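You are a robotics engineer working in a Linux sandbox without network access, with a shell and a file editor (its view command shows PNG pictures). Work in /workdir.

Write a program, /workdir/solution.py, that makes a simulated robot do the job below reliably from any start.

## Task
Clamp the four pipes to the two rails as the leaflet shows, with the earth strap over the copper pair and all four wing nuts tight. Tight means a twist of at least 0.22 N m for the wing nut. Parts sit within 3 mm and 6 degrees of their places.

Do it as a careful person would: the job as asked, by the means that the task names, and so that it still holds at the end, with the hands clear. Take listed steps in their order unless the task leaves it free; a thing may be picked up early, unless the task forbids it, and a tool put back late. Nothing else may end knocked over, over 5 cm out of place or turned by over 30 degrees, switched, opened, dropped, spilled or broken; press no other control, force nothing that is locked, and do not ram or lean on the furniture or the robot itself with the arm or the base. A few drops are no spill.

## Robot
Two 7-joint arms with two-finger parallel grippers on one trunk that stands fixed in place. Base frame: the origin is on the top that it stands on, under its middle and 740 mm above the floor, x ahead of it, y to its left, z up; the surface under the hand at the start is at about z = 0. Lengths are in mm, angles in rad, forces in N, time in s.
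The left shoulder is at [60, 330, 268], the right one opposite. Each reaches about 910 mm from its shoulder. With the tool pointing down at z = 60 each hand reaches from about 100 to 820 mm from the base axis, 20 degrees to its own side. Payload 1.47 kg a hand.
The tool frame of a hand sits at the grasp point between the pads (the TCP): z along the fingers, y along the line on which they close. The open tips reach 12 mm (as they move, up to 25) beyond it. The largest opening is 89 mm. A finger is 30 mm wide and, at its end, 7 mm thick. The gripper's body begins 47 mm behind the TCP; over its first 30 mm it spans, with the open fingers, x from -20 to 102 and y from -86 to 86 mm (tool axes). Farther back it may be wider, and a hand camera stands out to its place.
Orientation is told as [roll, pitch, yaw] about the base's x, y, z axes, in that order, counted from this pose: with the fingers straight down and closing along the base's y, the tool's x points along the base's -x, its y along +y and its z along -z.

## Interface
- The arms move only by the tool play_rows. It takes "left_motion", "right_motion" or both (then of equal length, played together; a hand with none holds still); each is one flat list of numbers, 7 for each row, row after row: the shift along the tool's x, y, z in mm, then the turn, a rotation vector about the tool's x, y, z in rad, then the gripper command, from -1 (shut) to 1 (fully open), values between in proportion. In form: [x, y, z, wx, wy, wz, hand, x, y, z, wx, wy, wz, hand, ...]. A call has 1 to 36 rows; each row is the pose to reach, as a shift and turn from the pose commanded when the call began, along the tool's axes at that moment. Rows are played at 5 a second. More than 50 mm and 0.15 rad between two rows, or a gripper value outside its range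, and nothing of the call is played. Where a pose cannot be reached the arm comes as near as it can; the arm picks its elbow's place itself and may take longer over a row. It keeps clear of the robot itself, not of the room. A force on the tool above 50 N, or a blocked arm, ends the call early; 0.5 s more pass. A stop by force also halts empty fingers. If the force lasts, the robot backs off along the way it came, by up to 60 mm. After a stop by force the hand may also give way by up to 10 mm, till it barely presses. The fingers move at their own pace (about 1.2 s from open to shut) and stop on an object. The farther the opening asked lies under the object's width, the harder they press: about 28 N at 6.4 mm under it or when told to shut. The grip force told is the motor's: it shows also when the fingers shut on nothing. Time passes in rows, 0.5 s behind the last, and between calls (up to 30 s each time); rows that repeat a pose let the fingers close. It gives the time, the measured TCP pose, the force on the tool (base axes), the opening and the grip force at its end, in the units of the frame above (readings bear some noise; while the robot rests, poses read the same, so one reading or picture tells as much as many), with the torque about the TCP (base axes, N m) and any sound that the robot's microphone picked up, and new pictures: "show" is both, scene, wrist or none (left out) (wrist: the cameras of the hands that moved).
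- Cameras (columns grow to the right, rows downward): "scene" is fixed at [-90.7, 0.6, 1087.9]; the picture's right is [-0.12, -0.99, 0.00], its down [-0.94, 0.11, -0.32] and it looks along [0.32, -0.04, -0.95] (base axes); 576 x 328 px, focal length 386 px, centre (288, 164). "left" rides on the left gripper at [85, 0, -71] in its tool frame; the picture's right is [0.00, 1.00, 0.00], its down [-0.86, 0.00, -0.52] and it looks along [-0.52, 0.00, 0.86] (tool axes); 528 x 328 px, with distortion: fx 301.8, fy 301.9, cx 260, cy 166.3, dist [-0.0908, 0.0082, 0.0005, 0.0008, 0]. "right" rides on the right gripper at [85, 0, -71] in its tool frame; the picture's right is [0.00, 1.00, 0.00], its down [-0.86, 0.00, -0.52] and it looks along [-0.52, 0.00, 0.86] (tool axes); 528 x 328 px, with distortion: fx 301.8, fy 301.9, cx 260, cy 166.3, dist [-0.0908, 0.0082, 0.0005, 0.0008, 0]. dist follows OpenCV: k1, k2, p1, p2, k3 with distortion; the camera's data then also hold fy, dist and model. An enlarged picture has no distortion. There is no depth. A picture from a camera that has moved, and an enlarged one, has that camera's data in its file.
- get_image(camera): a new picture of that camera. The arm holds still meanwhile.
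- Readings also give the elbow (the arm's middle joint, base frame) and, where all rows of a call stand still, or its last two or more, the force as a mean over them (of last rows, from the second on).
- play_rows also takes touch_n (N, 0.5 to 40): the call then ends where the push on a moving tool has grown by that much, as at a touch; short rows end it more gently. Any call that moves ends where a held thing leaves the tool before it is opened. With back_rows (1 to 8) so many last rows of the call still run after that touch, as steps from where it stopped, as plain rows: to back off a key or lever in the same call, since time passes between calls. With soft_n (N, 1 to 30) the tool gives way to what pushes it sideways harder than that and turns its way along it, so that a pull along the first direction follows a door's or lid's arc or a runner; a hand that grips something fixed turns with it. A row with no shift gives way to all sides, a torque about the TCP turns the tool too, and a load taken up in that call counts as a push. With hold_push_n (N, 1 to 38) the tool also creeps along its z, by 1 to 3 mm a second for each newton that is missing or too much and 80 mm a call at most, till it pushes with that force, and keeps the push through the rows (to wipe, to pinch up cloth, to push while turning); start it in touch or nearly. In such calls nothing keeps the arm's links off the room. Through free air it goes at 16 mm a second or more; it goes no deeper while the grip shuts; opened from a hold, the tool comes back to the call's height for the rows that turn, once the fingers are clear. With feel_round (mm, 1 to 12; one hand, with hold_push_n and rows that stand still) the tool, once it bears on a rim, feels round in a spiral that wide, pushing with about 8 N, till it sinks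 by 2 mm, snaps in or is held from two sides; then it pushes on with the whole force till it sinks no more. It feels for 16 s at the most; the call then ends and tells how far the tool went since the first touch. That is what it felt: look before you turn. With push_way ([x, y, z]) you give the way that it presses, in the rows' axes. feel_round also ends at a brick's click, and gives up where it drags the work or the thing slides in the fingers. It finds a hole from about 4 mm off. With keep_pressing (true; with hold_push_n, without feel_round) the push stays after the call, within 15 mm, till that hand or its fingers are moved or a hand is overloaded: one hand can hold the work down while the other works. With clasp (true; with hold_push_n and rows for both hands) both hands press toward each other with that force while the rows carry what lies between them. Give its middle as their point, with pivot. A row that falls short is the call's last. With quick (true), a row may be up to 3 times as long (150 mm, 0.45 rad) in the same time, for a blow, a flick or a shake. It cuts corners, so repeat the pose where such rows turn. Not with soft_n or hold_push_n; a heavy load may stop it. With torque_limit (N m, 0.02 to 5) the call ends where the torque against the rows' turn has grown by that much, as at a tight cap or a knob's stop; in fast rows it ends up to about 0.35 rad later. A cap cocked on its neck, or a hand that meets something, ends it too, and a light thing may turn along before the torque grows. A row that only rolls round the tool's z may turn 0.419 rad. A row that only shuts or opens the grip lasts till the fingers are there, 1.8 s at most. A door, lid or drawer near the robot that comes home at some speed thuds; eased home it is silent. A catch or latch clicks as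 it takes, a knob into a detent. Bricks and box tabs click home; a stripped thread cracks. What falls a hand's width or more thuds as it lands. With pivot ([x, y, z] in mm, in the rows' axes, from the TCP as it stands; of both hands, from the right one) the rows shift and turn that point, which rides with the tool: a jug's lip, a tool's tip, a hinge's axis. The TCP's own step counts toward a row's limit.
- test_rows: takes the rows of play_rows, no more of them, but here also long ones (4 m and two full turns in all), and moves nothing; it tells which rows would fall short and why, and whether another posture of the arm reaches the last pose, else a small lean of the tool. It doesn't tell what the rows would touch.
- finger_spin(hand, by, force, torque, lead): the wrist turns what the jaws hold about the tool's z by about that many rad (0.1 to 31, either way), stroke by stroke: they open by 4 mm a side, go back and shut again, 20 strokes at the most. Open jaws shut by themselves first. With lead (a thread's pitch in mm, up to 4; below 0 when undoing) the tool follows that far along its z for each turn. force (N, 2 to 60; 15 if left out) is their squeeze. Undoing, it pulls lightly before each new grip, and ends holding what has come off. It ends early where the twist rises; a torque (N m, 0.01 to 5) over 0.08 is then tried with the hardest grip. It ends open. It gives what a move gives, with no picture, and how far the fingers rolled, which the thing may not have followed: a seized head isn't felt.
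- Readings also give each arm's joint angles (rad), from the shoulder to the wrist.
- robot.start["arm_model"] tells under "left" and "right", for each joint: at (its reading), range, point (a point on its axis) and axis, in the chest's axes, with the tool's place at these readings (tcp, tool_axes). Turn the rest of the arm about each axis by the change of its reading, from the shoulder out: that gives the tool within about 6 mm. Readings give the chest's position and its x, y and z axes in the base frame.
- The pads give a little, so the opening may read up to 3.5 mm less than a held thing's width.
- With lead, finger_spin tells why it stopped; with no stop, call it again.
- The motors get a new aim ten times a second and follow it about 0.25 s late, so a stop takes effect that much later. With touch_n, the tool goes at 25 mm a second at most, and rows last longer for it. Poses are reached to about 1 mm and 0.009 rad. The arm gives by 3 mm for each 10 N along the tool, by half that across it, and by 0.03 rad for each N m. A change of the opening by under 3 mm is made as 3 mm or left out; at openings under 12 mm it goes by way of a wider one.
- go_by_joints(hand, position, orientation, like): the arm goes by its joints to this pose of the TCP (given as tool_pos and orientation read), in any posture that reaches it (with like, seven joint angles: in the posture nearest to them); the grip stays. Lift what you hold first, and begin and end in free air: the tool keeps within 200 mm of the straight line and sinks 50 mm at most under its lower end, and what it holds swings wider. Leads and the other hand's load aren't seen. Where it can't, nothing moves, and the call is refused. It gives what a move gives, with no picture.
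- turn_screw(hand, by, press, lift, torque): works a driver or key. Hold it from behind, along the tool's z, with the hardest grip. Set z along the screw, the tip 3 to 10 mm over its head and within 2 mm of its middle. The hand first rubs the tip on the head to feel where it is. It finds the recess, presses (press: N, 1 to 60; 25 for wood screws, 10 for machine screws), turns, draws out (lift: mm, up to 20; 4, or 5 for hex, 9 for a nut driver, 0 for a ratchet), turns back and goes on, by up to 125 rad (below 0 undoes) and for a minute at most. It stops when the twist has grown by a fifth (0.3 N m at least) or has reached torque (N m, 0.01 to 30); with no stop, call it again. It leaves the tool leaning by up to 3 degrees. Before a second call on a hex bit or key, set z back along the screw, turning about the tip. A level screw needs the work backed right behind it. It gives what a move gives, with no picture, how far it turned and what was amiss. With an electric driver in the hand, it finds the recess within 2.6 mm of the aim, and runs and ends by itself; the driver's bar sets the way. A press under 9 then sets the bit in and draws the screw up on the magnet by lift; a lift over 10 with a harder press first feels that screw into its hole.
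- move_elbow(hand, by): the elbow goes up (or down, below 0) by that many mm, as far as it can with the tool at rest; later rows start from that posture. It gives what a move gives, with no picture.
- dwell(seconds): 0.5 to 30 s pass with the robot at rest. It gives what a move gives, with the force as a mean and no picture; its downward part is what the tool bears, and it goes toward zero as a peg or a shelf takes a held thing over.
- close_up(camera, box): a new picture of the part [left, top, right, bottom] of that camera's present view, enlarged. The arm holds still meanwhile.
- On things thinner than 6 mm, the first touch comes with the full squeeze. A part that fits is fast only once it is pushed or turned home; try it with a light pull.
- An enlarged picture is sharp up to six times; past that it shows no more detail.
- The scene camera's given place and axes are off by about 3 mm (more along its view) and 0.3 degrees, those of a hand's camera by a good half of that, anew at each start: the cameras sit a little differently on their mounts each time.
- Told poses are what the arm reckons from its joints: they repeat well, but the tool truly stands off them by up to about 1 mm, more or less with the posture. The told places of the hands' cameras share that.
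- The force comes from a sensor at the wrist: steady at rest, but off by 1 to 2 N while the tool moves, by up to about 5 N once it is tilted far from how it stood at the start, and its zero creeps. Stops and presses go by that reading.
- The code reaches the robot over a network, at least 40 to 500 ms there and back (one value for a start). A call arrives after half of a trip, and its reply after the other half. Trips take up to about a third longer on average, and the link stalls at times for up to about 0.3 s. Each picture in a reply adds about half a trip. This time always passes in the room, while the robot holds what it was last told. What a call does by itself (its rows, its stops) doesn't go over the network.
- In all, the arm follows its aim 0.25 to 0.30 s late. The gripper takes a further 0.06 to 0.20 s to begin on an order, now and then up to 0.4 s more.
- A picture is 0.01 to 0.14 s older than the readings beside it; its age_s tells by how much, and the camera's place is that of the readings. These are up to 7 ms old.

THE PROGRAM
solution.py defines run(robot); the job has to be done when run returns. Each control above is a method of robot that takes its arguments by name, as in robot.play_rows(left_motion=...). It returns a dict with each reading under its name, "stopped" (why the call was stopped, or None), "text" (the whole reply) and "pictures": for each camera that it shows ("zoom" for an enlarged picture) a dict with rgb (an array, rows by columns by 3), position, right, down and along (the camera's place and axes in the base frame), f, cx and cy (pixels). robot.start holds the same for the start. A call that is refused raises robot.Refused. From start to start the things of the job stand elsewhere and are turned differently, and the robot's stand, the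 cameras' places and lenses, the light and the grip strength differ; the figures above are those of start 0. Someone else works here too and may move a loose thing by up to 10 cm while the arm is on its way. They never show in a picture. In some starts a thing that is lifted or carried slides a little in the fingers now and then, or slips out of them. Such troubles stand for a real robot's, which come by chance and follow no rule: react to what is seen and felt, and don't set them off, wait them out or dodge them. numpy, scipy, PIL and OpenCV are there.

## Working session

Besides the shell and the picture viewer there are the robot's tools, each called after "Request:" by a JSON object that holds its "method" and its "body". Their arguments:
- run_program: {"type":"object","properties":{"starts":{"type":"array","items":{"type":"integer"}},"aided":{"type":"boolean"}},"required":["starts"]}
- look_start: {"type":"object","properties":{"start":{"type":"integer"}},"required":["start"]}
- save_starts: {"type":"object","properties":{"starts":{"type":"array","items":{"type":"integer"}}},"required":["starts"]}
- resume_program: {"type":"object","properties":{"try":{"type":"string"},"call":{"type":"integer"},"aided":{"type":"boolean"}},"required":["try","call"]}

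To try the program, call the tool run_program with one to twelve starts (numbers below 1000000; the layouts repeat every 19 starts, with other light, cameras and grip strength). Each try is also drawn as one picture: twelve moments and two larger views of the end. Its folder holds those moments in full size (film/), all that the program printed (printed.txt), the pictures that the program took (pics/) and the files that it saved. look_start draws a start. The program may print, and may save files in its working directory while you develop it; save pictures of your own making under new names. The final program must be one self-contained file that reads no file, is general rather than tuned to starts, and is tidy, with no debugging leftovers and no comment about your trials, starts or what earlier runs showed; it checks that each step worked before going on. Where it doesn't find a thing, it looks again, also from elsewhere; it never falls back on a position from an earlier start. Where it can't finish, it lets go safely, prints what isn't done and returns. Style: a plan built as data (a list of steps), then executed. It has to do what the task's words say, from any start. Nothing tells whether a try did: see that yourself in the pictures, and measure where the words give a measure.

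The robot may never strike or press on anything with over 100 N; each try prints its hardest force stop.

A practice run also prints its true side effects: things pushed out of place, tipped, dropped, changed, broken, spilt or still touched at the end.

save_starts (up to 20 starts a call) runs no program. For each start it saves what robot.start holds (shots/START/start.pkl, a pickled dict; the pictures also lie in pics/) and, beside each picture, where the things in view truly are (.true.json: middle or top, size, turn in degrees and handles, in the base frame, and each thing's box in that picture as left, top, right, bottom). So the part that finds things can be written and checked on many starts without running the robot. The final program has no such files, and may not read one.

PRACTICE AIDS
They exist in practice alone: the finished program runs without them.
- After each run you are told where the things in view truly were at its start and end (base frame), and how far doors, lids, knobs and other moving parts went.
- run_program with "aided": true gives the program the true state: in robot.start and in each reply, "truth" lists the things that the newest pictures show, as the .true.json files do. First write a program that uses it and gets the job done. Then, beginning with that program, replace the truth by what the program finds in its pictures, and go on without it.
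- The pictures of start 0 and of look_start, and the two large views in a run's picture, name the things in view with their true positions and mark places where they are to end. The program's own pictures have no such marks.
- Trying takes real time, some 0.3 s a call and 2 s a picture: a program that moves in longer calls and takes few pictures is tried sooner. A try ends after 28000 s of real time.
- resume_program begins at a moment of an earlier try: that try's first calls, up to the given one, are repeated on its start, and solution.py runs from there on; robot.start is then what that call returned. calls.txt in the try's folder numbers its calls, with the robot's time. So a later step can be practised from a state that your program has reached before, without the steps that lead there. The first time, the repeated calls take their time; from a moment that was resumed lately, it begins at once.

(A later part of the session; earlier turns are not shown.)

```bash
cd /workdir && cat src/d_shapes.py src/e_vision.py
```

```text
# ---------------------------------------------------------------------------------------------
# Shapes of the things
# ---------------------------------------------------------------------------------------------

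MAT, BLUE, DARK, METAL, COPPER, YELLOW, RED, OTHER = range(8)


@dataclass
class Solid:
    faces: list
    paint: int
    outlined: bool = True


def loft(rings, paint, outlined=True):
    """The closed body through equally long rings of corners."""
    rings = np.array(rings, float)
    faces = [rings[0][::-1], rings[-1]]
    for low, high in zip(rings, rings[1:]):
        faces += [np.array([low[i - 1], low[i], high[i], high[i - 1]]) for i in range(len(low))]
    if sum(face[0] @ area_vector(face) for face in faces) < 0:
        faces = [face[::-1] for face in faces]
    return Solid(faces, paint, outlined)


def area_vector(face):
    return np.cross(face, np.roll(face, -1, 0)).sum(0) / 2


def prism(outline, width, paint):
    """An outline in x and z, drawn out along y."""
    return loft([[(x, y, z) for x, z in outline] for y in (-width / 2, width / 2)], paint)


def rectangle(xs, ys, z):
    return np.array([(xs[0], ys[0], z), (xs[1], ys[0], z), (xs[1], ys[1], z), (xs[0], ys[1], z)], float)


def block(xs, ys, zs, paint, outlined=True):
    return loft([rectangle(xs, ys, z) for z in zs], paint, outlined)


def circle(radius, x, y, z):
    angles = np.arange(24) * np.pi / 12
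    return np.c_[x + radius * np.cos(angles), y + radius * np.sin(angles), np.full(24, z)]


def lathe(profile, paint, place=np.eye(4)):
    return loft([moved(place, circle(radius, 0, 0, z)) for radius, z in profile], paint)


def mark(outline):
    """A flat outline on a face, such as the rim of a hole."""
    return Solid([outline], OTHER)


def span(half, middle=0.0):
    return middle - half, middle + half


class Shape:
    """Faces of a body, and points along every edge that can show in a picture."""

    def __init__(self, solids, spacing):
        bodies = [solid for solid in solids if len(solid.faces) > 1]
        faces = [face for solid in bodies for face in solid.faces]
        self.paints = np.array([solid.paint for solid in bodies for _ in solid.faces])
        self.corners = np.concatenate(faces)
        self.cuts = np.cumsum([0] + [len(face) for face in faces])
        self.normals = unit(np.array([area_vector(face) for face in faces]))
        self.middles = np.array([face.mean(0) for face in faces])
        self.low, self.high = self.corners.min(0), self.corners.max(0)
        self.middle, self.radius = (self.low + self.high) / 2, np.linalg.norm(self.high - self.low) / 2
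        samples = [sample for solid in solids if solid.outlined for sample in self.edge_samples(solid, spacing)]
        self.points, self.tangents, self.sides, self.sharp, self.weights = map(np.array, zip(*samples))

    @staticmethod
    def edge_samples(solid, spacing):
        owners = {}
        for face in solid.faces:
            for start, end in zip(face, np.roll(face, -1, 0)):
                owners[(*start, *end)] = unit(area_vector(face))
        for key, first in owners.items():
            start, end, twin = np.array(key[:3]), np.array(key[3:]), key[3:] + key[:3]
            second = owners.get(twin, first)
            sharp = twin not in owners or first @ second < 0.8
            if (twin in owners and twin < key) or not (sharp or np.cross(first, second) @ (end - start) > 0):
                continue
            length = np.linalg.norm(end - start)
            count = int(np.ceil(length / spacing))
            for i in range(count):
                yield start + (end - start) * (i + 0.5) / count, unit(end - start), (first, second), sharp, length / count

    def facing(self, eyes):
        """Which edge points show from eyes (in the shape's axes), if nothing lies in between."""
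        front = np.einsum('nsk,...nk->...ns', self.sides, eyes[..., None, :] - self.points) > 0
        return (front[..., 0] ^ front[..., 1]) | (self.sharp & front[..., 0])

    def draw(self, picture, place):
        """The number of the face at each pixel, or -1."""
        eye = moved(inverse(place), picture.eye)
        corners = moved(place, self.corners)
        pixels = np.round(np.clip(picture.pixels(corners), -4e4, 4e4) * 8).astype(np.int32)
        ahead = np.minimum.reduceat(picture.local(corners)[:, 2], self.cuts[:-1]) > 5
        front = np.flatnonzero(ahead & (((eye - self.middles) * self.normals).sum(1) > 0))
        canvas = np.full(picture.size[::-1], -1, np.int32)
        for i in front[np.argsort(-np.linalg.norm(self.middles[front] - eye, axis=1))]:
            cv2.fillPoly(canvas, [pixels[self.cuts[i]:self.cuts[i + 1]]], int(i), shift=3)
        return canvas

    def hides(self, drawing, place, points, pixels):
        """Which of the points lie behind the shape."""
        faces = drawing[pixels[:, 1], pixels[:, 0]]
        return (faces >= 0) & (((moved(inverse(place), points) - self.middles[faces]) * self.normals[faces]).sum(1) < -0.4)


def grooved(length, offset, radius, back, land, axis):
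    """Outline of a clamp half: a flat back, and two grooves whose axes lie beyond the lands."""
    reach = np.arccos(abs(axis - land) / radius)
    arcs = [(side * offset - radius * np.sin(a), axis + np.sign(back - axis) * radius * np.cos(a))
            for side in (1, -1) for a in np.linspace(-reach, reach, 9)]
    return [(-length / 2, back), (length / 2, back), (length / 2, land), *arcs, (-length / 2, land)]


KEY_DEPTH = 3


def saddle_shape(length, height, offset, radius, paint):
    return Shape([prism(grooved(length, offset, radius, KEY_DEPTH, height, height + 1), 30, paint),
                  block(span(length / 2 - 10), span(10), (0, KEY_DEPTH), paint, outlined=False),
                  mark(circle(4.8, 0, 0, height)), mark(circle(4.8, 0, 0, 0)[::-1])], 2.5)


def top_shape(length, height, offset, radius, paint):
    return Shape([prism(grooved(length, offset, radius, height - 2, 0, -1), 30, paint),
                  block(span(length / 2 - 2), span(14.8), (height - 2, height), METAL),
                  mark(circle(4.8, 0, 0, height)), mark(circle(4.8, 0, 0, 0)[::-1])], 2.5)


def nut_shape():
    wing = [(7.8, 3.3), (13.8, 5.6), (18.8, 12.5), (19.2, 18.1), (16.1, 21.1), (11.2, 19), (6.3, 10.5)]
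    return Shape([lathe([(8.5, 0), (6.9, 10.4)], METAL), *(prism([(s * x, z) for x, z in wing], 4, METAL) for s in (1, -1)),
                  mark(circle(4.35, 0, 0, 10.4)), mark(circle(4.35, 0, 0, 0)[::-1])], 1.2)


def strap_shape():
    legs = [prism([(s * 76, 0), (s * 76, 2), (s * 30, 2), (s * 22, 14), (s * 21, 13), (s * 29, 0)], 20.5, COPPER)
            for s in (1, -1)]
    sleeve = loft([rectangle(span(22.5 - inset), span(11 - inset), z) for inset, z in
                   ((1.5, 10), (0, 11.5), (0, 17), (0.9, 19.1), (3, 20))], YELLOW)
    return Shape([*legs, sleeve, mark(circle(5.15, 65, 0, 2)), mark(circle(5.15, -65, 0, 2))], 2.5)


def pipe_shape(radius, paint, cap):
    along = turn('y', 90)
    return Shape([lathe([(radius, -87), (radius, 87)], paint, along),
                  *(lathe([(radius + 0.7, s * 87), (radius + 0.7, s * 100)], cap, along) for s in (1, -1))], 4)


RAILS, RAIL_TOP = (-65, 65), 24
LEAFLET_LEAN, STRAP_THICKNESS = 140, 2
SMALL_STUD, LARGE_STUD = (62.2, 80.3), (-56, 88.7)
STUD_TIPS = [(x, y, tip) for y, tip in (SMALL_STUD, LARGE_STUD) for x in RAILS]


def stud_solids(tips):
    return [lathe([(4, RAIL_TOP - 2), (4, z)], METAL, shift(x, y)) for x, y, z in tips]


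def plate_shape():
    solids = [block(span(95), span(150), (0, 3), OTHER)]
    for x in RAILS:
        for lip in (x - 15.85, x + 15.85):
            solids += [block(span(4.65, lip), span(130), (3, RAIL_TOP), METAL, outlined=False),
                       mark(rectangle(span(4.65, lip), span(130), RAIL_TOP))]
        solids.append(block(span(11.2, x), span(130), (3, 5), METAL, outlined=False))
    return Shape([*solids, *stud_solids(STUD_TIPS), *(mark(circle(4, 0, y, 4)) for y in span(140))], 4)


def rack_shape():
    return Shape([block(span(75), span(118.5), (0, 6), COPPER)], 4)


def leaflet_shape():
    """A folded card; its origin is the middle of the front edge, and x points into it."""
    front = np.array([(0, 210, 0), (0, -210, 0), (LEAFLET_LEAN, -210, 265), (LEAFLET_LEAN, 210, 265)])
    steps = [block((LEAFLET_LEAN * z / 265, 195), span(210), (z, z + 10), OTHER, False) for z in range(0, 265, 10)]
    return Shape([mark(front), block((0, 1), span(1), (-2, -1), OTHER, False)], 8), Shape([*steps, mark(front)], 100)


@dataclass(eq=False)
class Kind:
    """A kind of loose part: how it looks, how it can lie, and across what it can be gripped."""
    name: str
    shape: Shape
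    patch: tuple
    rests: tuple
    anchor: tuple = None
    ground: float = 0.0

    def resting(self, index):
        """The pose in which it lies on z = 0 with its middle over the origin."""
        tilted = turn(*self.rests[index]) @ shift(*-self.shape.middle)
        return shift(z=-moved(tilted, self.shape.corners)[:, 2].min()) @ tilted


BLOCK_RESTS = ('x', 0), ('x', 90), ('x', 180), ('y', 90)
SMALL_SADDLE = Kind('small saddle', saddle_shape(76, 22, 21, 11.3, BLUE), (BLUE, 500, 4500), BLOCK_RESTS)
LARGE_SADDLE = Kind('large saddle', saddle_shape(96, 27, 26, 16.3, DARK), (DARK, 600, 6500), BLOCK_RESTS)
SMALL_TOP = Kind('small top', top_shape(76, 21, 21, 11.3, BLUE), (METAL, 1200, 3600), BLOCK_RESTS)
LARGE_TOP = Kind('large top', top_shape(96, 26, 26, 16.3, DARK), (METAL, 1600, 4600), BLOCK_RESTS)
HOT_PIPE = Kind('hot pipe', pipe_shape(11, COPPER, RED), (RED, 120, 1200), (('x', 0),), (93, 0, 5), 5.3)
COLD_PIPE = Kind('cold pipe', pipe_shape(11, COPPER, BLUE), (BLUE, 120, 1200), (('x', 0),), (93, 0, 5), 5.3)
WASTE_PIPE = Kind('waste pipe', pipe_shape(16, OTHER, METAL), (METAL, 3500, 9500), (('x', 0),), None, 5.3)
STRAP = Kind('earth strap', strap_shape(), (YELLOW, 150, 1800), (('x', 0), ('x', 90), ('x', 180)))
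NUT = Kind('wing nut', nut_shape(), (METAL, 40, 900), (('x', 100), ('x', 112), ('x', 0)))
PLATE, RACK, STUDS = plate_shape(), rack_shape(), Shape(stud_solids(STUD_TIPS), 2)
COLUMN = Shape([lathe([(63, 0), (63, 10)], METAL), lathe([(50, 10), (50, 330)], METAL)], 100)
MAST = Shape([lathe([(47, 0), (47, 105)], METAL), lathe([(35, 105), (35, 700)], DARK, turn('y', -12))], 100)
LEAFLET_FRONT, LEAFLET = leaflet_shape()


# ---------------------------------------------------------------------------------------------
# Fitting shapes to the edges in pictures
# ---------------------------------------------------------------------------------------------


def sample(image, pixels):
    flat = pixels.reshape(-1, pixels.shape[-2], 2).astype(np.float32)
    values = cv2.remap(image, flat, None, cv2.INTER_LINEAR, borderMode=cv2.BORDER_CONSTANT)
    return values.reshape(pixels.shape[:-1] + image.shape[2:])


def edge_tensor(picture):
    """Products of the slopes across and down, summed over brightness and two colour differences."""
    if not hasattr(picture, 'tensor'):
        red, green, blue = np.moveaxis(np.sqrt(picture.rgb.astype(np.float32) + 8) * 20, 2, 0)
        layers = np.dstack([cv2.GaussianBlur((red + green + blue) / 3, (0, 0), 0.8),
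                            cv2.GaussianBlur(np.dstack([1.6 * (red - green), 1.2 * (blue - green)]), (0, 0), 1.2)])
        across, down = (cv2.Scharr(layers, cv2.CV_32F, *order) / 32 for order in ((1, 0), (0, 1)))
        picture.tensor = np.dstack([(across ** 2).sum(2), (across * down).sum(2), (down ** 2).sum(2)])
        picture.grain = max(0.6, float(np.sqrt(np.quantile(picture.tensor[..., 0] + picture.tensor[..., 2], 0.3))))
    return picture.tensor


def edge_strength(tensor, normals):
    """The slope along the normals, less what speaks for an edge that runs another way."""
    x, y = normals[..., 0], normals[..., 1]
    along = tensor[..., 0] * x * x + 2 * tensor[..., 1] * x * y + tensor[..., 2] * y * y
    return np.sqrt(np.maximum(along, 0)) - 0.7 * np.sqrt(np.maximum(tensor[..., 0] + tensor[..., 2] - along, 0))


def image_normals(picture, points, tangents):
    along = unit(picture.pixels(points + 0.2 * tangents) - picture.pixels(points))
    return np.stack([-along[..., 1], along[..., 0]], -1)


def fingers(picture):
    return fingers_shape(round(picture.opening, 1)), picture.tool


@lru_cache(8)
def fingers_shape(opening):
    tip = tip_length(opening)
    return Shape([loft([rectangle(span(16), (side * (opening / 2 - 0.3), side * (opening / 2 + thick)), z)
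                        for thick, z in ((8, tip + 0.7), (16, tip - 45), (45, tip - 46), (45, -60))], DARK)
                  for side in (1, -1)], 100)


def outline(picture, shape, place, others=()):
    """The shape's edge points that show in the picture: places, tangents and weights."""
    keep = shape.facing(moved(inverse(place), picture.eye))
    points, tangents = moved(place, shape.points[keep]), shape.tangents[keep] @ place[:3, :3].T
    pixels = np.clip(np.round(picture.pixels(points)), 0, picture.size - 1).astype(int)
    shown = picture.contains(pixels, 3) & ~shape.hides(shape.draw(picture, place), place, points, pixels)
    for blocker, where in (fingers(picture), *others):
        shown &= ~blocker.hides(picture.cover(blocker, where), where, points, pixels)
    seen_length = np.linalg.norm(np.cross(tangents, unit(points - picture.eye)), axis=1)
    return points[shown], tangents[shown], (shape.weights[keep] * seen_length)[shown]


@dataclass
class Matches:
    """For each outline point: the gap (mm) to the best edge near it, that gap's direction, and its weight."""
    points: np.ndarray
    gaps: np.ndarray
    ways: np.ndarray
    votes: np.ndarray
    borne: float
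    length: float

    def slopes(self, frame):
        """How the gaps close as the points shift along and turn about the frame's axes."""
        return np.c_[self.ways @ frame[:3, :3], np.cross(self.points - frame[:3, 3], self.ways) @ frame[:3, :3]]


def match_edges(picture, shape, place, reach, others=()):
    points, tangents, weights = outline(picture, shape, place, others)
    if len(points) < 6:
        return Matches(np.zeros((0, 3)), np.zeros(0), np.zeros((0, 3)), np.zeros(0), 0.0, 0.0)
    normals, pixels, local = image_normals(picture, points, tangents), picture.pixels(points), picture.local(points)
    scale = picture.focal / local[:, 2]
    radius = max(2.0, reach * float(np.median(scale)))
    steps = np.arange(-np.ceil(radius) - 1, np.ceil(radius) + 2)
    tensor = sample(edge_tensor(picture), pixels[:, None] + steps[:, None] * normals[:, None])
    strength = edge_strength(tensor, normals[:, None])
    before, at, after = strength[:, :-2], strength[:, 1:-1], strength[:, 2:]
    trust = np.where((at >= before) & (at > after), np.maximum(at - picture.grain, 0), 0)
    trust = trust / (trust + 2.5 * picture.grain)
    best = np.arange(len(points)), np.argmax(trust * np.exp(-0.7 * (steps[1:-1] / radius) ** 2), 1)
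    bend = 2 * at[best] - before[best] - after[best] + 1e-6
    gaps = steps[1:-1][best[1]] + np.clip(0.5 * (after[best] - before[best]) / bend, -0.5, 0.5)
    ways = np.c_[normals, -(normals * local[:, :2]).sum(1) / local[:, 2]] @ picture.camera[:3, :3].T
    votes = weights * trust[best] / (1 + (2.5 * gaps / radius) ** 2) * (scale / radius) ** 2
    borne = weights * np.minimum(1, 2 * trust[best]) * (np.abs(gaps) < 0.75 * radius)
    return Matches(points, gaps / scale, ways, votes, borne.sum(), weights.sum())


def stiffness(slack):
    return 1 / np.r_[slack[:3], np.radians(slack[3:])] ** 2


def improve(state, springs, slopes, matches):
    """One least-squares step for a state that springs pull toward zero."""
    slopes = np.concatenate(slopes)
    gaps, votes = np.concatenate([m.gaps for m in matches]), np.concatenate([m.votes for m in matches])
    return state + np.linalg.solve(slopes.T @ (slopes * votes[:, None]) + np.diag(springs),
                                   slopes.T @ (gaps * votes) - springs * state)


def support(matches):
    return sum(m.borne for m in matches) / (sum(m.length for m in matches) + 1e-9)


def fit(pictures, shape, place, slack, reach=4.0, axes=np.eye(3), others=()):
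    """Move the shape onto the pictures' edges; slack tells how far it may shift and turn in these axes.

    Gives the pose and the share of its outline that edges bear out.
    """
    frame, state, start = pose(moved(place, shape.middle), axes), np.zeros(6), place
    for window in np.geomspace(reach, 0.4, 7):
        matches = [match_edges(picture, shape, place, window, others) for picture in pictures]
        here = pose(moved(place, shape.middle), axes)
        state = improve(state, stiffness(slack), [m.slopes(here) for m in matches], matches)
        place = frame @ nudge(state) @ inverse(frame) @ start
    return place, support(matches)


def calibrate(pictures, shape, place):
    """How a camera sits on its mount, and the shape's pose, from pictures taken from several sides."""
    state, start = np.zeros(12), place
    springs = np.r_[stiffness((20, 20, 0.1, 0.02, 0.02, 5)), stiffness((0.3, 0.3, 0.3, 0.04, 0.04, 0.04))]
    for window in np.geomspace(4, 0.5, 10):
        for picture in pictures:
            picture.camera = picture.told @ nudge(state[6:])
        matches = [match_edges(picture, shape, place, window) for picture in pictures]
        slopes = [np.c_[m.slopes(place), -m.slopes(picture.camera)] for m, picture in zip(matches, pictures)]
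        state = improve(state, springs, slopes, matches)
        place = start @ nudge(state[:6])
    return nudge(state[6:]), place, support(matches)


def find_stud_end(picture, tip):
    """The middle of the flat end of a stud near this point, and the share of its rim that shows."""
    offsets = np.array([(x, y, 0) for x, y in product(np.arange(-3.5, 3.51, 0.125), repeat=2)])
    tensor, trusts = edge_tensor(picture), []
    for radius, z in ((3.15, 0), (4, -0.9)):
        rim = circle(radius, 0, 0, z)
        normals = image_normals(picture, tip + rim, np.cross(rim, (0, 0, 1)) / radius)
        strength = edge_strength(sample(tensor, picture.pixels(tip + offsets[:, None] + rim)), normals).clip(0)
        trusts.append((strength / (strength + 4 * picture.grain)).mean(1))
    best = np.argmax(trusts[0] + 0.4 * trusts[1])
    return tip + offsets[best], trusts[0][best]
```

```bash
cd /workdir && cat src/f_find.py src/g_room.py
```

```text
# ---------------------------------------------------------------------------------------------
# Finding things
# ---------------------------------------------------------------------------------------------


def colours(picture):
    """The paint that each pixel shows, and its brightness beside that of the mat around it."""
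    if not hasattr(picture, 'paints'):
        red, green, blue = np.moveaxis(np.log(cv2.GaussianBlur(picture.rgb.astype(np.float32), (0, 0), 1) + 6), 2, 0)
        warm, cool = red - green, blue - green
        likely = (0.6 * warm + 0.4 * cool < -0.085) & (np.abs(warm + 0.22) < 0.15) & (np.abs(cool + 0.08) < 0.13)
        if likely.mean() > 0.05:
            warm, cool = warm - np.median(warm[likely]) - 0.21, cool - np.median(cool[likely]) - 0.08
        near = cv2.GaussianBlur(cv2.resize(np.dstack([green * likely, likely]).astype(np.float32), None,
                                           fx=0.125, fy=0.125, interpolation=cv2.INTER_AREA), (0, 0), 4)
        overall = np.median(green[likely] if likely.any() else green)
        picture.brightness = green - cv2.resize((near[..., 0] + 0.01 * overall) / (near[..., 1] + 0.01), picture.size)
        needed = np.interp(picture.brightness, (-0.45, -0.2, 0.2, 0.4, 0.6), (0.1, 0.075, 0.075, 0.11, 0.2))
        picture.paints = np.select(
            [(cool > 0.22) & (warm < -0.08), (warm > 0.65) & (cool > -0.24), (cool < -0.6) & (warm < 0.15),
             (warm > 0.08) & (cool < -0.2), -0.6 * warm - 0.4 * cool > needed, picture.brightness < -0.15],
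            [BLUE, RED, YELLOW, COPPER, MAT, DARK], METAL).astype(np.uint8)
    return picture.paints


def grown(mask, pixels):
    size = 2 * int(round(abs(pixels))) + 1
    change = cv2.dilate if pixels > 0 else cv2.erode
    return change(mask.astype(np.uint8), cv2.getStructuringElement(cv2.MORPH_ELLIPSE, (size, size))) > 0


def edge_distances(picture):
    """For eight directions, the distance from each pixel to the nearest edge that faces that way."""
    if not hasattr(picture, 'distances'):
        xx, xy, yy = np.moveaxis(edge_tensor(picture), 2, 0)
        angle, size = 0.5 * np.arctan2(2 * xy, xx - yy), np.minimum(np.sqrt(xx + yy) / picture.grain, 300) * 100
        edges = cv2.Canny((size * np.cos(angle)).astype(np.int16), (size * np.sin(angle)).astype(np.int16),
                          250, 450, L2gradient=True) > 0
        picture.distances = np.array([
            cv2.distanceTransform((~(edges & (np.abs(np.sin(angle - i * np.pi / 8)) < 0.36))).astype(np.uint8),
                                  cv2.DIST_L2, 3) for i in range(8)])
    return picture.distances


def search(picture, shape, places, radius, count=2):
    """Slide the poses over the table by up to radius; the few that lie best on the picture's edges."""
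    places, maps = np.array(places), edge_distances(picture)
    shown = shape.facing(moved(np.linalg.inv(places), picture.eye[None])[:, 0]) * shape.weights
    total = np.cumsum(shown, 1)
    picks = np.array([np.searchsorted(row, (np.arange(70) + 0.5) / 70 * row[-1]) for row in total])
    points = moved(places, shape.points[picks])
    normals = image_normals(picture, points, shape.tangents[picks] @ places[:, :3, :3].transpose(0, 2, 1))
    sectors = np.round(np.arctan2(normals[..., 1], normals[..., 0]) * 8 / np.pi).astype(int) % 8
    middles = moved(places, shape.middle[None])[:, 0]
    scale = picture.focal / picture.local(middles)[:, 2].mean()
    step = max(1.0, shape.radius / 30, 1 / scale)
    offsets = np.array([(x, y, 0) for x, y in product(np.arange(-radius, radius + 0.01, step), repeat=2)])
    slides = picture.pixels(middles[:, None] + offsets) - picture.pixels(middles)[:, None]
    pixels = np.clip(picture.pixels(points)[:, None] + slides[:, :, None] + 0.5, 0, picture.size - 1).astype(np.int32)
    scores = np.maximum(0, 1 - maps[sectors[:, None], pixels[..., 1], pixels[..., 0]] / (2.2 * step * scale)).mean(2)
    best = []
    for _ in range(count):
        i, j = np.unravel_index(scores.argmax(), scores.shape)
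        best.append(shift(*offsets[j]) @ places[i])
        scores[np.einsum('nij,ij->n', places[:, :3, :3], places[i, :3, :3]) > 2.9] = -1
    return best


def likeness(picture, shape, place, others=()):
    """How well the colours inside and around the shape's outline agree with it, from 0 to 1."""
    paints, faces = colours(picture), shape.draw(picture, place)
    scale = picture.focal / picture.local(moved(place, shape.middle))[2]
    known = np.zeros(faces.shape, bool)
    for other in (fingers(picture), *others):
        known |= picture.cover(*other) >= 0
    inside = grown(faces >= 0, -max(1, 0.7 * scale)) & (picture.cover(*fingers(picture)) < 0)
    around = grown(faces >= 0, 2 + 4 * scale) & ~grown(faces >= 0, 2 + scale) & ~known
    if not inside.any():
        return 0.0
    credit = np.eye(8)
    credit[METAL, [DARK, MAT]], credit[DARK, [METAL, MAT]], credit[BLUE, DARK] = (0.5, 0.3), (0.4, 0.3), 0.3
    credit[OTHER, [DARK, METAL]], credit[YELLOW, MAT] = 1, 1
    normals, ray = shape.normals @ place[:3, :3].T, unit(moved(place, shape.middle) - picture.eye)
    mirrors_mat = (shape.paints == METAL) & (ray[2] - 2 * (normals @ ray) * normals[:, 2] < -0.1)
    credits = np.where(mirrors_mat[:, None], np.maximum(credit[METAL], 0.9 * np.isin(range(8), (MAT, DARK))),
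                       credit[shape.paints])
    spill = np.isin(paints[around], shape.paints).sum() / (around.sum() + 20)
    framed = picture.contains(picture.pixels(moved(place, shape.points)), 2).mean()
    return float(credits[faces[inside], paints[inside]].mean() * (1 - spill) * framed)


SURE, DOUBTFUL = 0.55, 0.3


@dataclass(eq=False)
class Sighting:
    kind: Kind
    place: np.ndarray
    quality: float

    @property
    def middle(self):
        return moved(self.place, self.kind.shape.middle)


def sight(picture, kind, spot, radius, rests, others=()):
    """The best match of a kind whose anchor lies near the spot, which is a point on the ground."""
    anchor = kind.shape.middle if kind.anchor is None else kind.anchor
    found = []
    for index in rests:
        rest = kind.resting(index)
        rest = shift(*-moved(rest, anchor)[:2]) @ rest
        yaws = np.arange(0, 360, np.clip(200 / kind.shape.radius, 2, 8))
        if kind.anchor is None and kind.rests[index][1] % 180 == 0:
            yaws = yaws[yaws < 180]
        for start in search(picture, kind.shape, [shift(*spot) @ turn('z', yaw) @ rest for yaw in yaws], radius):
            place, borne = fit([picture], kind.shape, start, (5, 5, 0.3, 0.3, 0.3, 5), 2.0, others=others)
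            found.append(Sighting(kind, place, borne * likeness(picture, kind.shape, place, others)))
    return max(found, key=lambda sighting: sighting.quality)


def patches(picture, paint, others):
    """Pixel and area (mm2) of each patch of that paint which lies free and isn't one of the other things."""
    paints = colours(picture)
    known, mask = np.zeros(paints.shape, bool), paints == paint
    for shape, place in others:
        covered = picture.cover(shape, place) >= 0
        known |= covered
        if paint in shape.paints or (paint in (DARK, METAL) and shape is not RACK):
            mask &= ~grown(covered, 1)
    mask = grown(grown(mask, -1), 1)
    count, labels, boxes, middles = cv2.connectedComponentsWithStats(mask.astype(np.uint8))
    for i in range(1, count):
        ray = picture.rays(middles[i])
        if ray[2] > -0.3 or boxes[i, 4] < 12:
            continue
        size = (12 - picture.eye[2]) / ray[2] / picture.focal
        around = grown(labels == i, 12 / size) & ~grown(labels == i, 4 / size)
        if ((paints == MAT) | known)[around].mean() > 0.3:
            yield middles[i], boxes[i, 4] * size ** 2 / -ray[2]


class TopView:
    """What the pictures show of the table, as seen from straight above."""
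    CELL, CORNER, CELLS = 4, np.array([-120, -1100]), (225, 550)

    def __init__(self, pictures, known=()):
        self.shares, self.brightness = np.zeros((*self.CELLS, 8), np.float32), np.zeros(self.CELLS, np.float32)
        self.bare = np.zeros(self.CELLS, bool)
        for picture in pictures:
            self.add(picture, known)

    def add(self, picture, known):
        rows, columns = np.indices(self.CELLS)
        points = np.dstack([rows * self.CELL + self.CORNER[0], columns * self.CELL + self.CORNER[1], 0 * rows])
        pixels = np.round(picture.pixels(points)).astype(int)
        seen = picture.contains(pixels) & (picture.local(points)[..., 2] > 0)
        u, v = pixels[seen].T
        weight = unit(picture.eye - points[seen])[:, 2] ** 12
        self.shares[rows[seen], columns[seen], colours(picture)[v, u]] += weight
        self.brightness[seen] += weight * picture.brightness[v, u]
        covered = sum((picture.cover(*thing) >= 0 for thing in picture.shown(known)), colours(picture) == MAT)
        self.bare[seen] |= covered[v, u]

    def clutter(self, tallest):
        """Heights to reckon with where the mat didn't show: the wider a patch, the taller the thing may be."""
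        strange = grown(grown(grown((self.shares.sum(2) > 0) & ~self.bare, -1), 4), -3)
        strange[:(130 - self.CORNER[0]) // self.CELL] = False
        depth = cv2.distanceTransform(strange.astype(np.uint8), cv2.DIST_L2, 3) * self.CELL
        return np.minimum(tallest, 20 + 3 * depth) * strange

    def match(self, pattern, yaws):
        """The pose at which a pattern scores most; its entries are (layer, xs, ys, weight) of rectangles."""
        total = self.shares.sum(2) + 1e-6
        layers = {'mat': self.bare, 'wood': self.shares[..., COPPER] / total, 'bright': self.brightness / total,
                  'grey': (self.shares[..., DARK] + self.shares[..., METAL]) / total}
        best = -np.inf, None
        for yaw in yaws:
            kernels = {name: np.zeros((121, 121), np.float32) for name, *_ in pattern}
            for name, xs, ys, weight in pattern:
                corners = moved(turn('z', yaw), rectangle(xs, ys, 0))[:, 1::-1] / self.CELL + 60
                patch = cv2.fillPoly(np.zeros((121, 121), np.float32), [np.round(corners).astype(np.int32)], 1)
                kernels[name] += patch * weight / patch.sum()
            score = sum(cv2.filter2D(layers[name].astype(np.float32), -1, kernel, borderType=cv2.BORDER_CONSTANT)
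                        for name, kernel in kernels.items())
            cell = np.array(np.unravel_index(score.argmax(), score.shape))
            if score.max() > best[0]:
                best = score.max(), shift(*(cell * self.CELL + self.CORNER)) @ turn('z', yaw)
        return best[1]


def surround(half_x, half_y, weight):
    return [('mat', xs, ys, weight / 4) for xs, ys in (
        ((half_x + 4, half_x + 20), span(half_y)), ((-half_x - 20, -half_x - 4), span(half_y)),
        (span(half_x), (half_y + 4, half_y + 20)), (span(half_x), (-half_y - 20, -half_y - 4)))]


PLATE_PATTERN = [('grey', span(92), span(146), 1), ('mat', span(92), span(146), -1), *surround(95, 150, 1),
                 ('bright', span(35), span(130), -1), *(('bright', span(16, x), span(125), 0.5) for x in RAILS)]
RACK_PATTERN = [('wood', span(73), span(116), 1.5), ('mat', span(73), span(116), -2), *surround(75, 118, 3)]
LEAFLET_PATTERN = [('mat', (4, 50), span(205), -1), ('bright', (4, 50), span(205), 1), ('grey', (4, 50), span(205), 0.5),
                   ('mat', (-25, -4), span(205), 1), ('mat', (0, 30), (216, 236), 0.4), ('mat', (0, 30), (-236, -216), 0.4)]


def find_fixture(pictures, shape, guess):
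    """Refine the rough pose of a big thing that stands on the table."""
    pictures = sorted(pictures, key=lambda picture: -outline(picture, shape, guess)[2].sum())[:4]
    starts = search(pictures[0], shape, [guess @ turn('z', yaw) for yaw in np.arange(-6, 6.1, 1.5)], 20, 1)
    return max((fit(pictures, shape, start, (20, 20, 0.1, 0.01, 0.01, 10), 8) for start in (guess, *starts)),
               key=lambda result: result[1])


def spot_parts(picture, kinds, others, every_rest=False):
    """Sightings of these kinds, at most one for each patch of colour."""
    found = []
    for paint in (YELLOW, RED, METAL, BLUE, DARK, COPPER):
        tried = [kind for kind in kinds if paint == kind.patch[0] or (every_rest and paint in kind.shape.paints)]
        for pixel, area in patches(picture, paint, others) if tried else ():
            if any(picture.cover(s.kind.shape, s.place)[int(pixel[1]), int(pixel[0])] >= 0
                   for s in found if s.quality > SURE):
                continue
            options = []
            for kind in tried:
                usual = paint == kind.patch[0] and kind.patch[1] < area < kind.patch[2]
                if usual or (every_rest and kind.patch[1] / 3 < area < kind.patch[2] * 1.5):
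                    spot = picture.at_height(pixel, 0.7 * kind.shape.high[2] + 4 * (kind is WASTE_PIPE))
                    rests = range(len(kind.rests)) if every_rest else (0,)
                    options.append(sight(picture, kind, (*spot[:2], kind.ground), 14, rests, others))
            found += sorted(options, key=lambda sighting: -sighting.quality)[:1]
    return found


def vanished(picture, part):
    """Whether the picture shows the bare mat where the part was."""
    if not picture.contains(picture.pixels(part.middle), 10):
        return False
    drawn = part.kind.shape.draw(picture, part.place) >= 0
    return drawn.any() and (colours(picture)[drawn] == MAT).mean() > 0.75


def settled(kind, place):
    """The pose in which a part comes to rest on the table when it is let go in this one."""
    rests = [turn('x', flip) @ kind.resting(i) for i in range(len(kind.rests)) for flip in (0,)]
    rest = max(rests, key=lambda rest: rest[2, :3] @ place[2, :3])
    if rest[2, :3] @ place[2, :3] < 0.8:
        return place
    spin = place[:3, :3] @ rest[:3, :3].T
    yaw = np.degrees(np.arctan2(spin[1, 0] - spin[0, 1], spin[0, 0] + spin[1, 1]))
    return shift(*moved(place, kind.shape.middle)[:2]) @ turn('z', yaw) @ rest


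# ---------------------------------------------------------------------------------------------
# The room, and the ways of an arm through it
# ---------------------------------------------------------------------------------------------

TALLEST, TABLE_DEPTH, LINK_RADIUS = 280, 735, 52


def lattice(xs, ys, zs, step):
    """Points that fill a box."""
    lines = [np.linspace(low, high, int(np.ceil(abs(high - low) / step)) + 1) for low, high in (xs, ys, zs)]
    return np.stack(np.meshgrid(*lines), -1).reshape(-1, 3)


@lru_cache(32)
def finger_points(opening, shut):
    """Points of the space that the fingers sweep as they shut from one opening to another."""
    tip, face = max(tip_length(opening), tip_length(shut)), opening / 2
    points = np.r_[lattice(span(15.5), (shut / 2, face + 7), (tip, tip), 3.5),
                   lattice(span(15.5), (face, face + 7), (tip - 30, tip - 10), 10),
                   lattice(span(8), (face + 10.5, face + 14), (tip - 10, tip - 10), 4),
                   lattice(span(14), (face + 8, face + 17), (tip - 42, tip - 42), 5)]
    return np.r_[points, points * (1, -1, 1)]


@lru_cache(32)
def body_points(opening):
    """Points on the gripper's links, its body and its camera."""
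    return np.r_[lattice(span(6), span(53 + 0.36 * opening), (-47, -47), 7),
                 lattice((-20, 26), span(52), (-47, -47), 12), lattice(span(36), span(52), (-150, -100), 25),
                 lattice((69, 102), span(15), (-98, -67), 16), lattice((-55, -32), span(25), (-118, -82), 25)]


class Room:
    """What stands on the table: fixtures, loose parts, mounted parts, and clutter of unknown kind."""
    CELL, CORNER, CELLS = TopView.CELL / 2, TopView.CORNER, tuple(2 * n for n in TopView.CELLS)

    def __init__(self, shoulders):
        self.fixtures = [(MAST, shift()), *((COLUMN, shift(x, y)) for x, y, _ in shoulders)]
        self.loose, self.mounted = [], []
        self.clutter = np.full(TopView.CELLS, TALLEST)
        self.key = self.last_space = None

    def things(self, without=None):
        return self.fixtures + [(p.kind.shape, p.place) for p in self.loose + self.mounted if p is not without]

    def space(self, without=None):
        key = [(shape, place.tobytes()) for shape, place in self.things(without)], self.clutter.sum()
        if key != self.key:
            self.key, self.last_space = key, Space(self.heights(without))
        return self.last_space

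    def heights(self, without):
        faces, canvas = [], np.zeros(self.CELLS, np.float32)
        for shape, place in self.things(without):
            corners = moved(place, shape.corners)
            cells = np.round((corners[:, :2] - self.CORNER)[:, ::-1] / self.CELL * 8).astype(np.int32)
            tops = np.maximum.reduceat(corners[:, 2], shape.cuts[:-1])
            faces += [(float(tops[i]), cells[shape.cuts[i]:shape.cuts[i + 1]])
                      for i in np.flatnonzero(shape.normals @ place[2, :3] > 0.01)]
        for top, cells in sorted(faces, key=lambda face: face[0]):
            cv2.fillPoly(canvas, [cells], top, shift=3)
        canvas[int((TABLE_DEPTH - self.CORNER[0]) / self.CELL):] = 1000
        return np.maximum(canvas, np.kron(self.clutter, np.ones((2, 2))).astype(np.float32))


class Space:
    """Tells how far points and arms stay above the things in the room."""

    def __init__(self, heights):
        self.layers = {0: heights}

    def ground(self, points, margin=0):
        """The greatest height within the margin around each point."""
        cells = int(round(margin / Room.CELL))
        if cells not in self.layers:
            disc = cv2.getStructuringElement(cv2.MORPH_ELLIPSE, (2 * cells + 1,) * 2)
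            self.layers[cells] = cv2.dilate(self.layers[0], disc)
        index = np.clip(np.round((points[..., :2] - Room.CORNER) / Room.CELL).astype(int), 0, np.array(Room.CELLS) - 1)
        return self.layers[cells][index[..., 0], index[..., 1]]

    def headroom(self, tools, points, margin):
        points = moved(np.asarray(tools), points)
        return (points[..., 2] - self.ground(points, margin)).min(-1)

    def fits_hand(self, tools, opening, margin, headroom, load=None):
        fits = self.headroom(tools, finger_points(opening, opening), margin) > headroom
        if load is not None:
            fits &= self.headroom(tools, moved(load.place, load.kind.shape.points[::3]), margin) > headroom
        return fits & (self.headroom(tools, body_points(opening), max(margin, 6)) > max(headroom, 3))

    def fits_links(self, chain, joints):
        tools, points, _ = chain.forward(joints)
        centres = np.concatenate([moved(tools, [(0, 0, -190), (0, 0, -WRIST_LENGTH)]), points[:, 5:6],
                                  (points[:, 3:4] + 2 * points[:, 5:6]) / 3], 1)
        return (centres[..., 2] - self.ground(centres, LINK_RADIUS)).min(1) > LINK_RADIUS - 10

    def reach(self, arm, tools, opening, margin, headroom, load=None):
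        """Postures for these tool poses, and which of them the arm can take without touching anything."""
        tools = np.asarray(tools).reshape(-1, 4, 4)
        joints, able = np.zeros((len(tools), 7)), self.fits_hand(tools, opening, margin, headroom, load)
        if able.any():
            joints[able], reached = arm.chain.postures(tools[able])
            able[able] = reached & self.fits_links(arm.chain, joints[able])
        return joints, able

    def in_sight(self, eyes, target):
        rays = np.asarray(eyes) - target
        points = target + unit(rays)[:, None] * np.linspace(40, np.linalg.norm(rays, axis=1), 40).T[..., None]
        return (points[..., 2] > self.ground(points, 8)).all(1)


def routes(arm, goal, posture):
    """Lists of postures that lead to the goal: ever higher ones, at last by way of the arm's home circle."""
    chain = arm.chain
    for level in (0, 80, 120, 170, 230, 300, 360):
        ends = [raised(tool, max(0, level - tool[2, 3])) for tool in (arm.aim, goal)]
        (rise, fall), reached = chain.solve(ends, [arm.joints, posture])
        rises = [rise] * int(reached[0] and ends[0][2, 3] > arm.aim[2, 3] + 15)
        falls = [fall] * int(reached[1] and ends[1][2, 3] > goal[2, 3] + 15)
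        yield [*rises, *falls, posture]
        if level > 150:
            turns = np.clip([arm.joints[0], posture[0]], -2, 2)
            homes = [np.array([a, 0.05, 0, 1.7, 0, 1.39, q[6]]) for a, q in zip(turns, (arm.joints, posture))]
            yield [*rises, *homes, *falls, posture]


def legs(chain, start, end):
    """The move split until each leg keeps near to its straight line, and postures all along it."""
    between_ends = np.linspace(start, end, int(np.abs(end - start).max() / 0.03) + 3)
    points = chain.forward(between_ends)[0][:, :3, 3]
    sink = min(points[0, 2], points[-1, 2]) - points[:, 2].min()
    if sink > 35 or np.linalg.norm(points - np.linspace(points[0], points[-1], len(points)), axis=1).max() > 160:
        middle = (start + end) / 2
        return legs(chain, start, middle)[0] + legs(chain, middle, end)[0], between_ends
    return [end], between_ends


def travel(arm, space, goal, posture):
    """Take the arm through free air to the goal; tells whether it got there."""
    def clear(joints):
        tools = arm.chain.forward(joints)[0]
        from_ends = np.minimum(*(np.linalg.norm(tools[:, :3, 3] - end[:3, 3], axis=1) for end in (arm.aim, goal)))
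        roomy = space.fits_hand(tools, round(arm.opening), 16, 28, arm.load)
        tight = space.fits_hand(tools, round(arm.opening), 4, 5, arm.load)
        return np.all((from_ends < 12) | (space.fits_links(arm.chain, joints) & (roomy | (tight & (from_ends < 50)))))

    for _ in range(3):
        origin = arm.aim
        for route in routes(arm, goal, posture):
            pieces = [legs(arm.chain, a, b) for a, b in zip([arm.joints, *route], route)]
            if not clear(np.concatenate([piece[1] for piece in pieces])):
                continue
            stops = np.array([stop for piece in pieces for stop in piece[0]])
            if all(arm.jump(*leg) for leg in zip([*arm.chain.forward(stops)[0][:-1], goal], stops)):
                return True
            if arm.aim is not origin:
                break
        if arm.aim is origin:
            break
    return False
```

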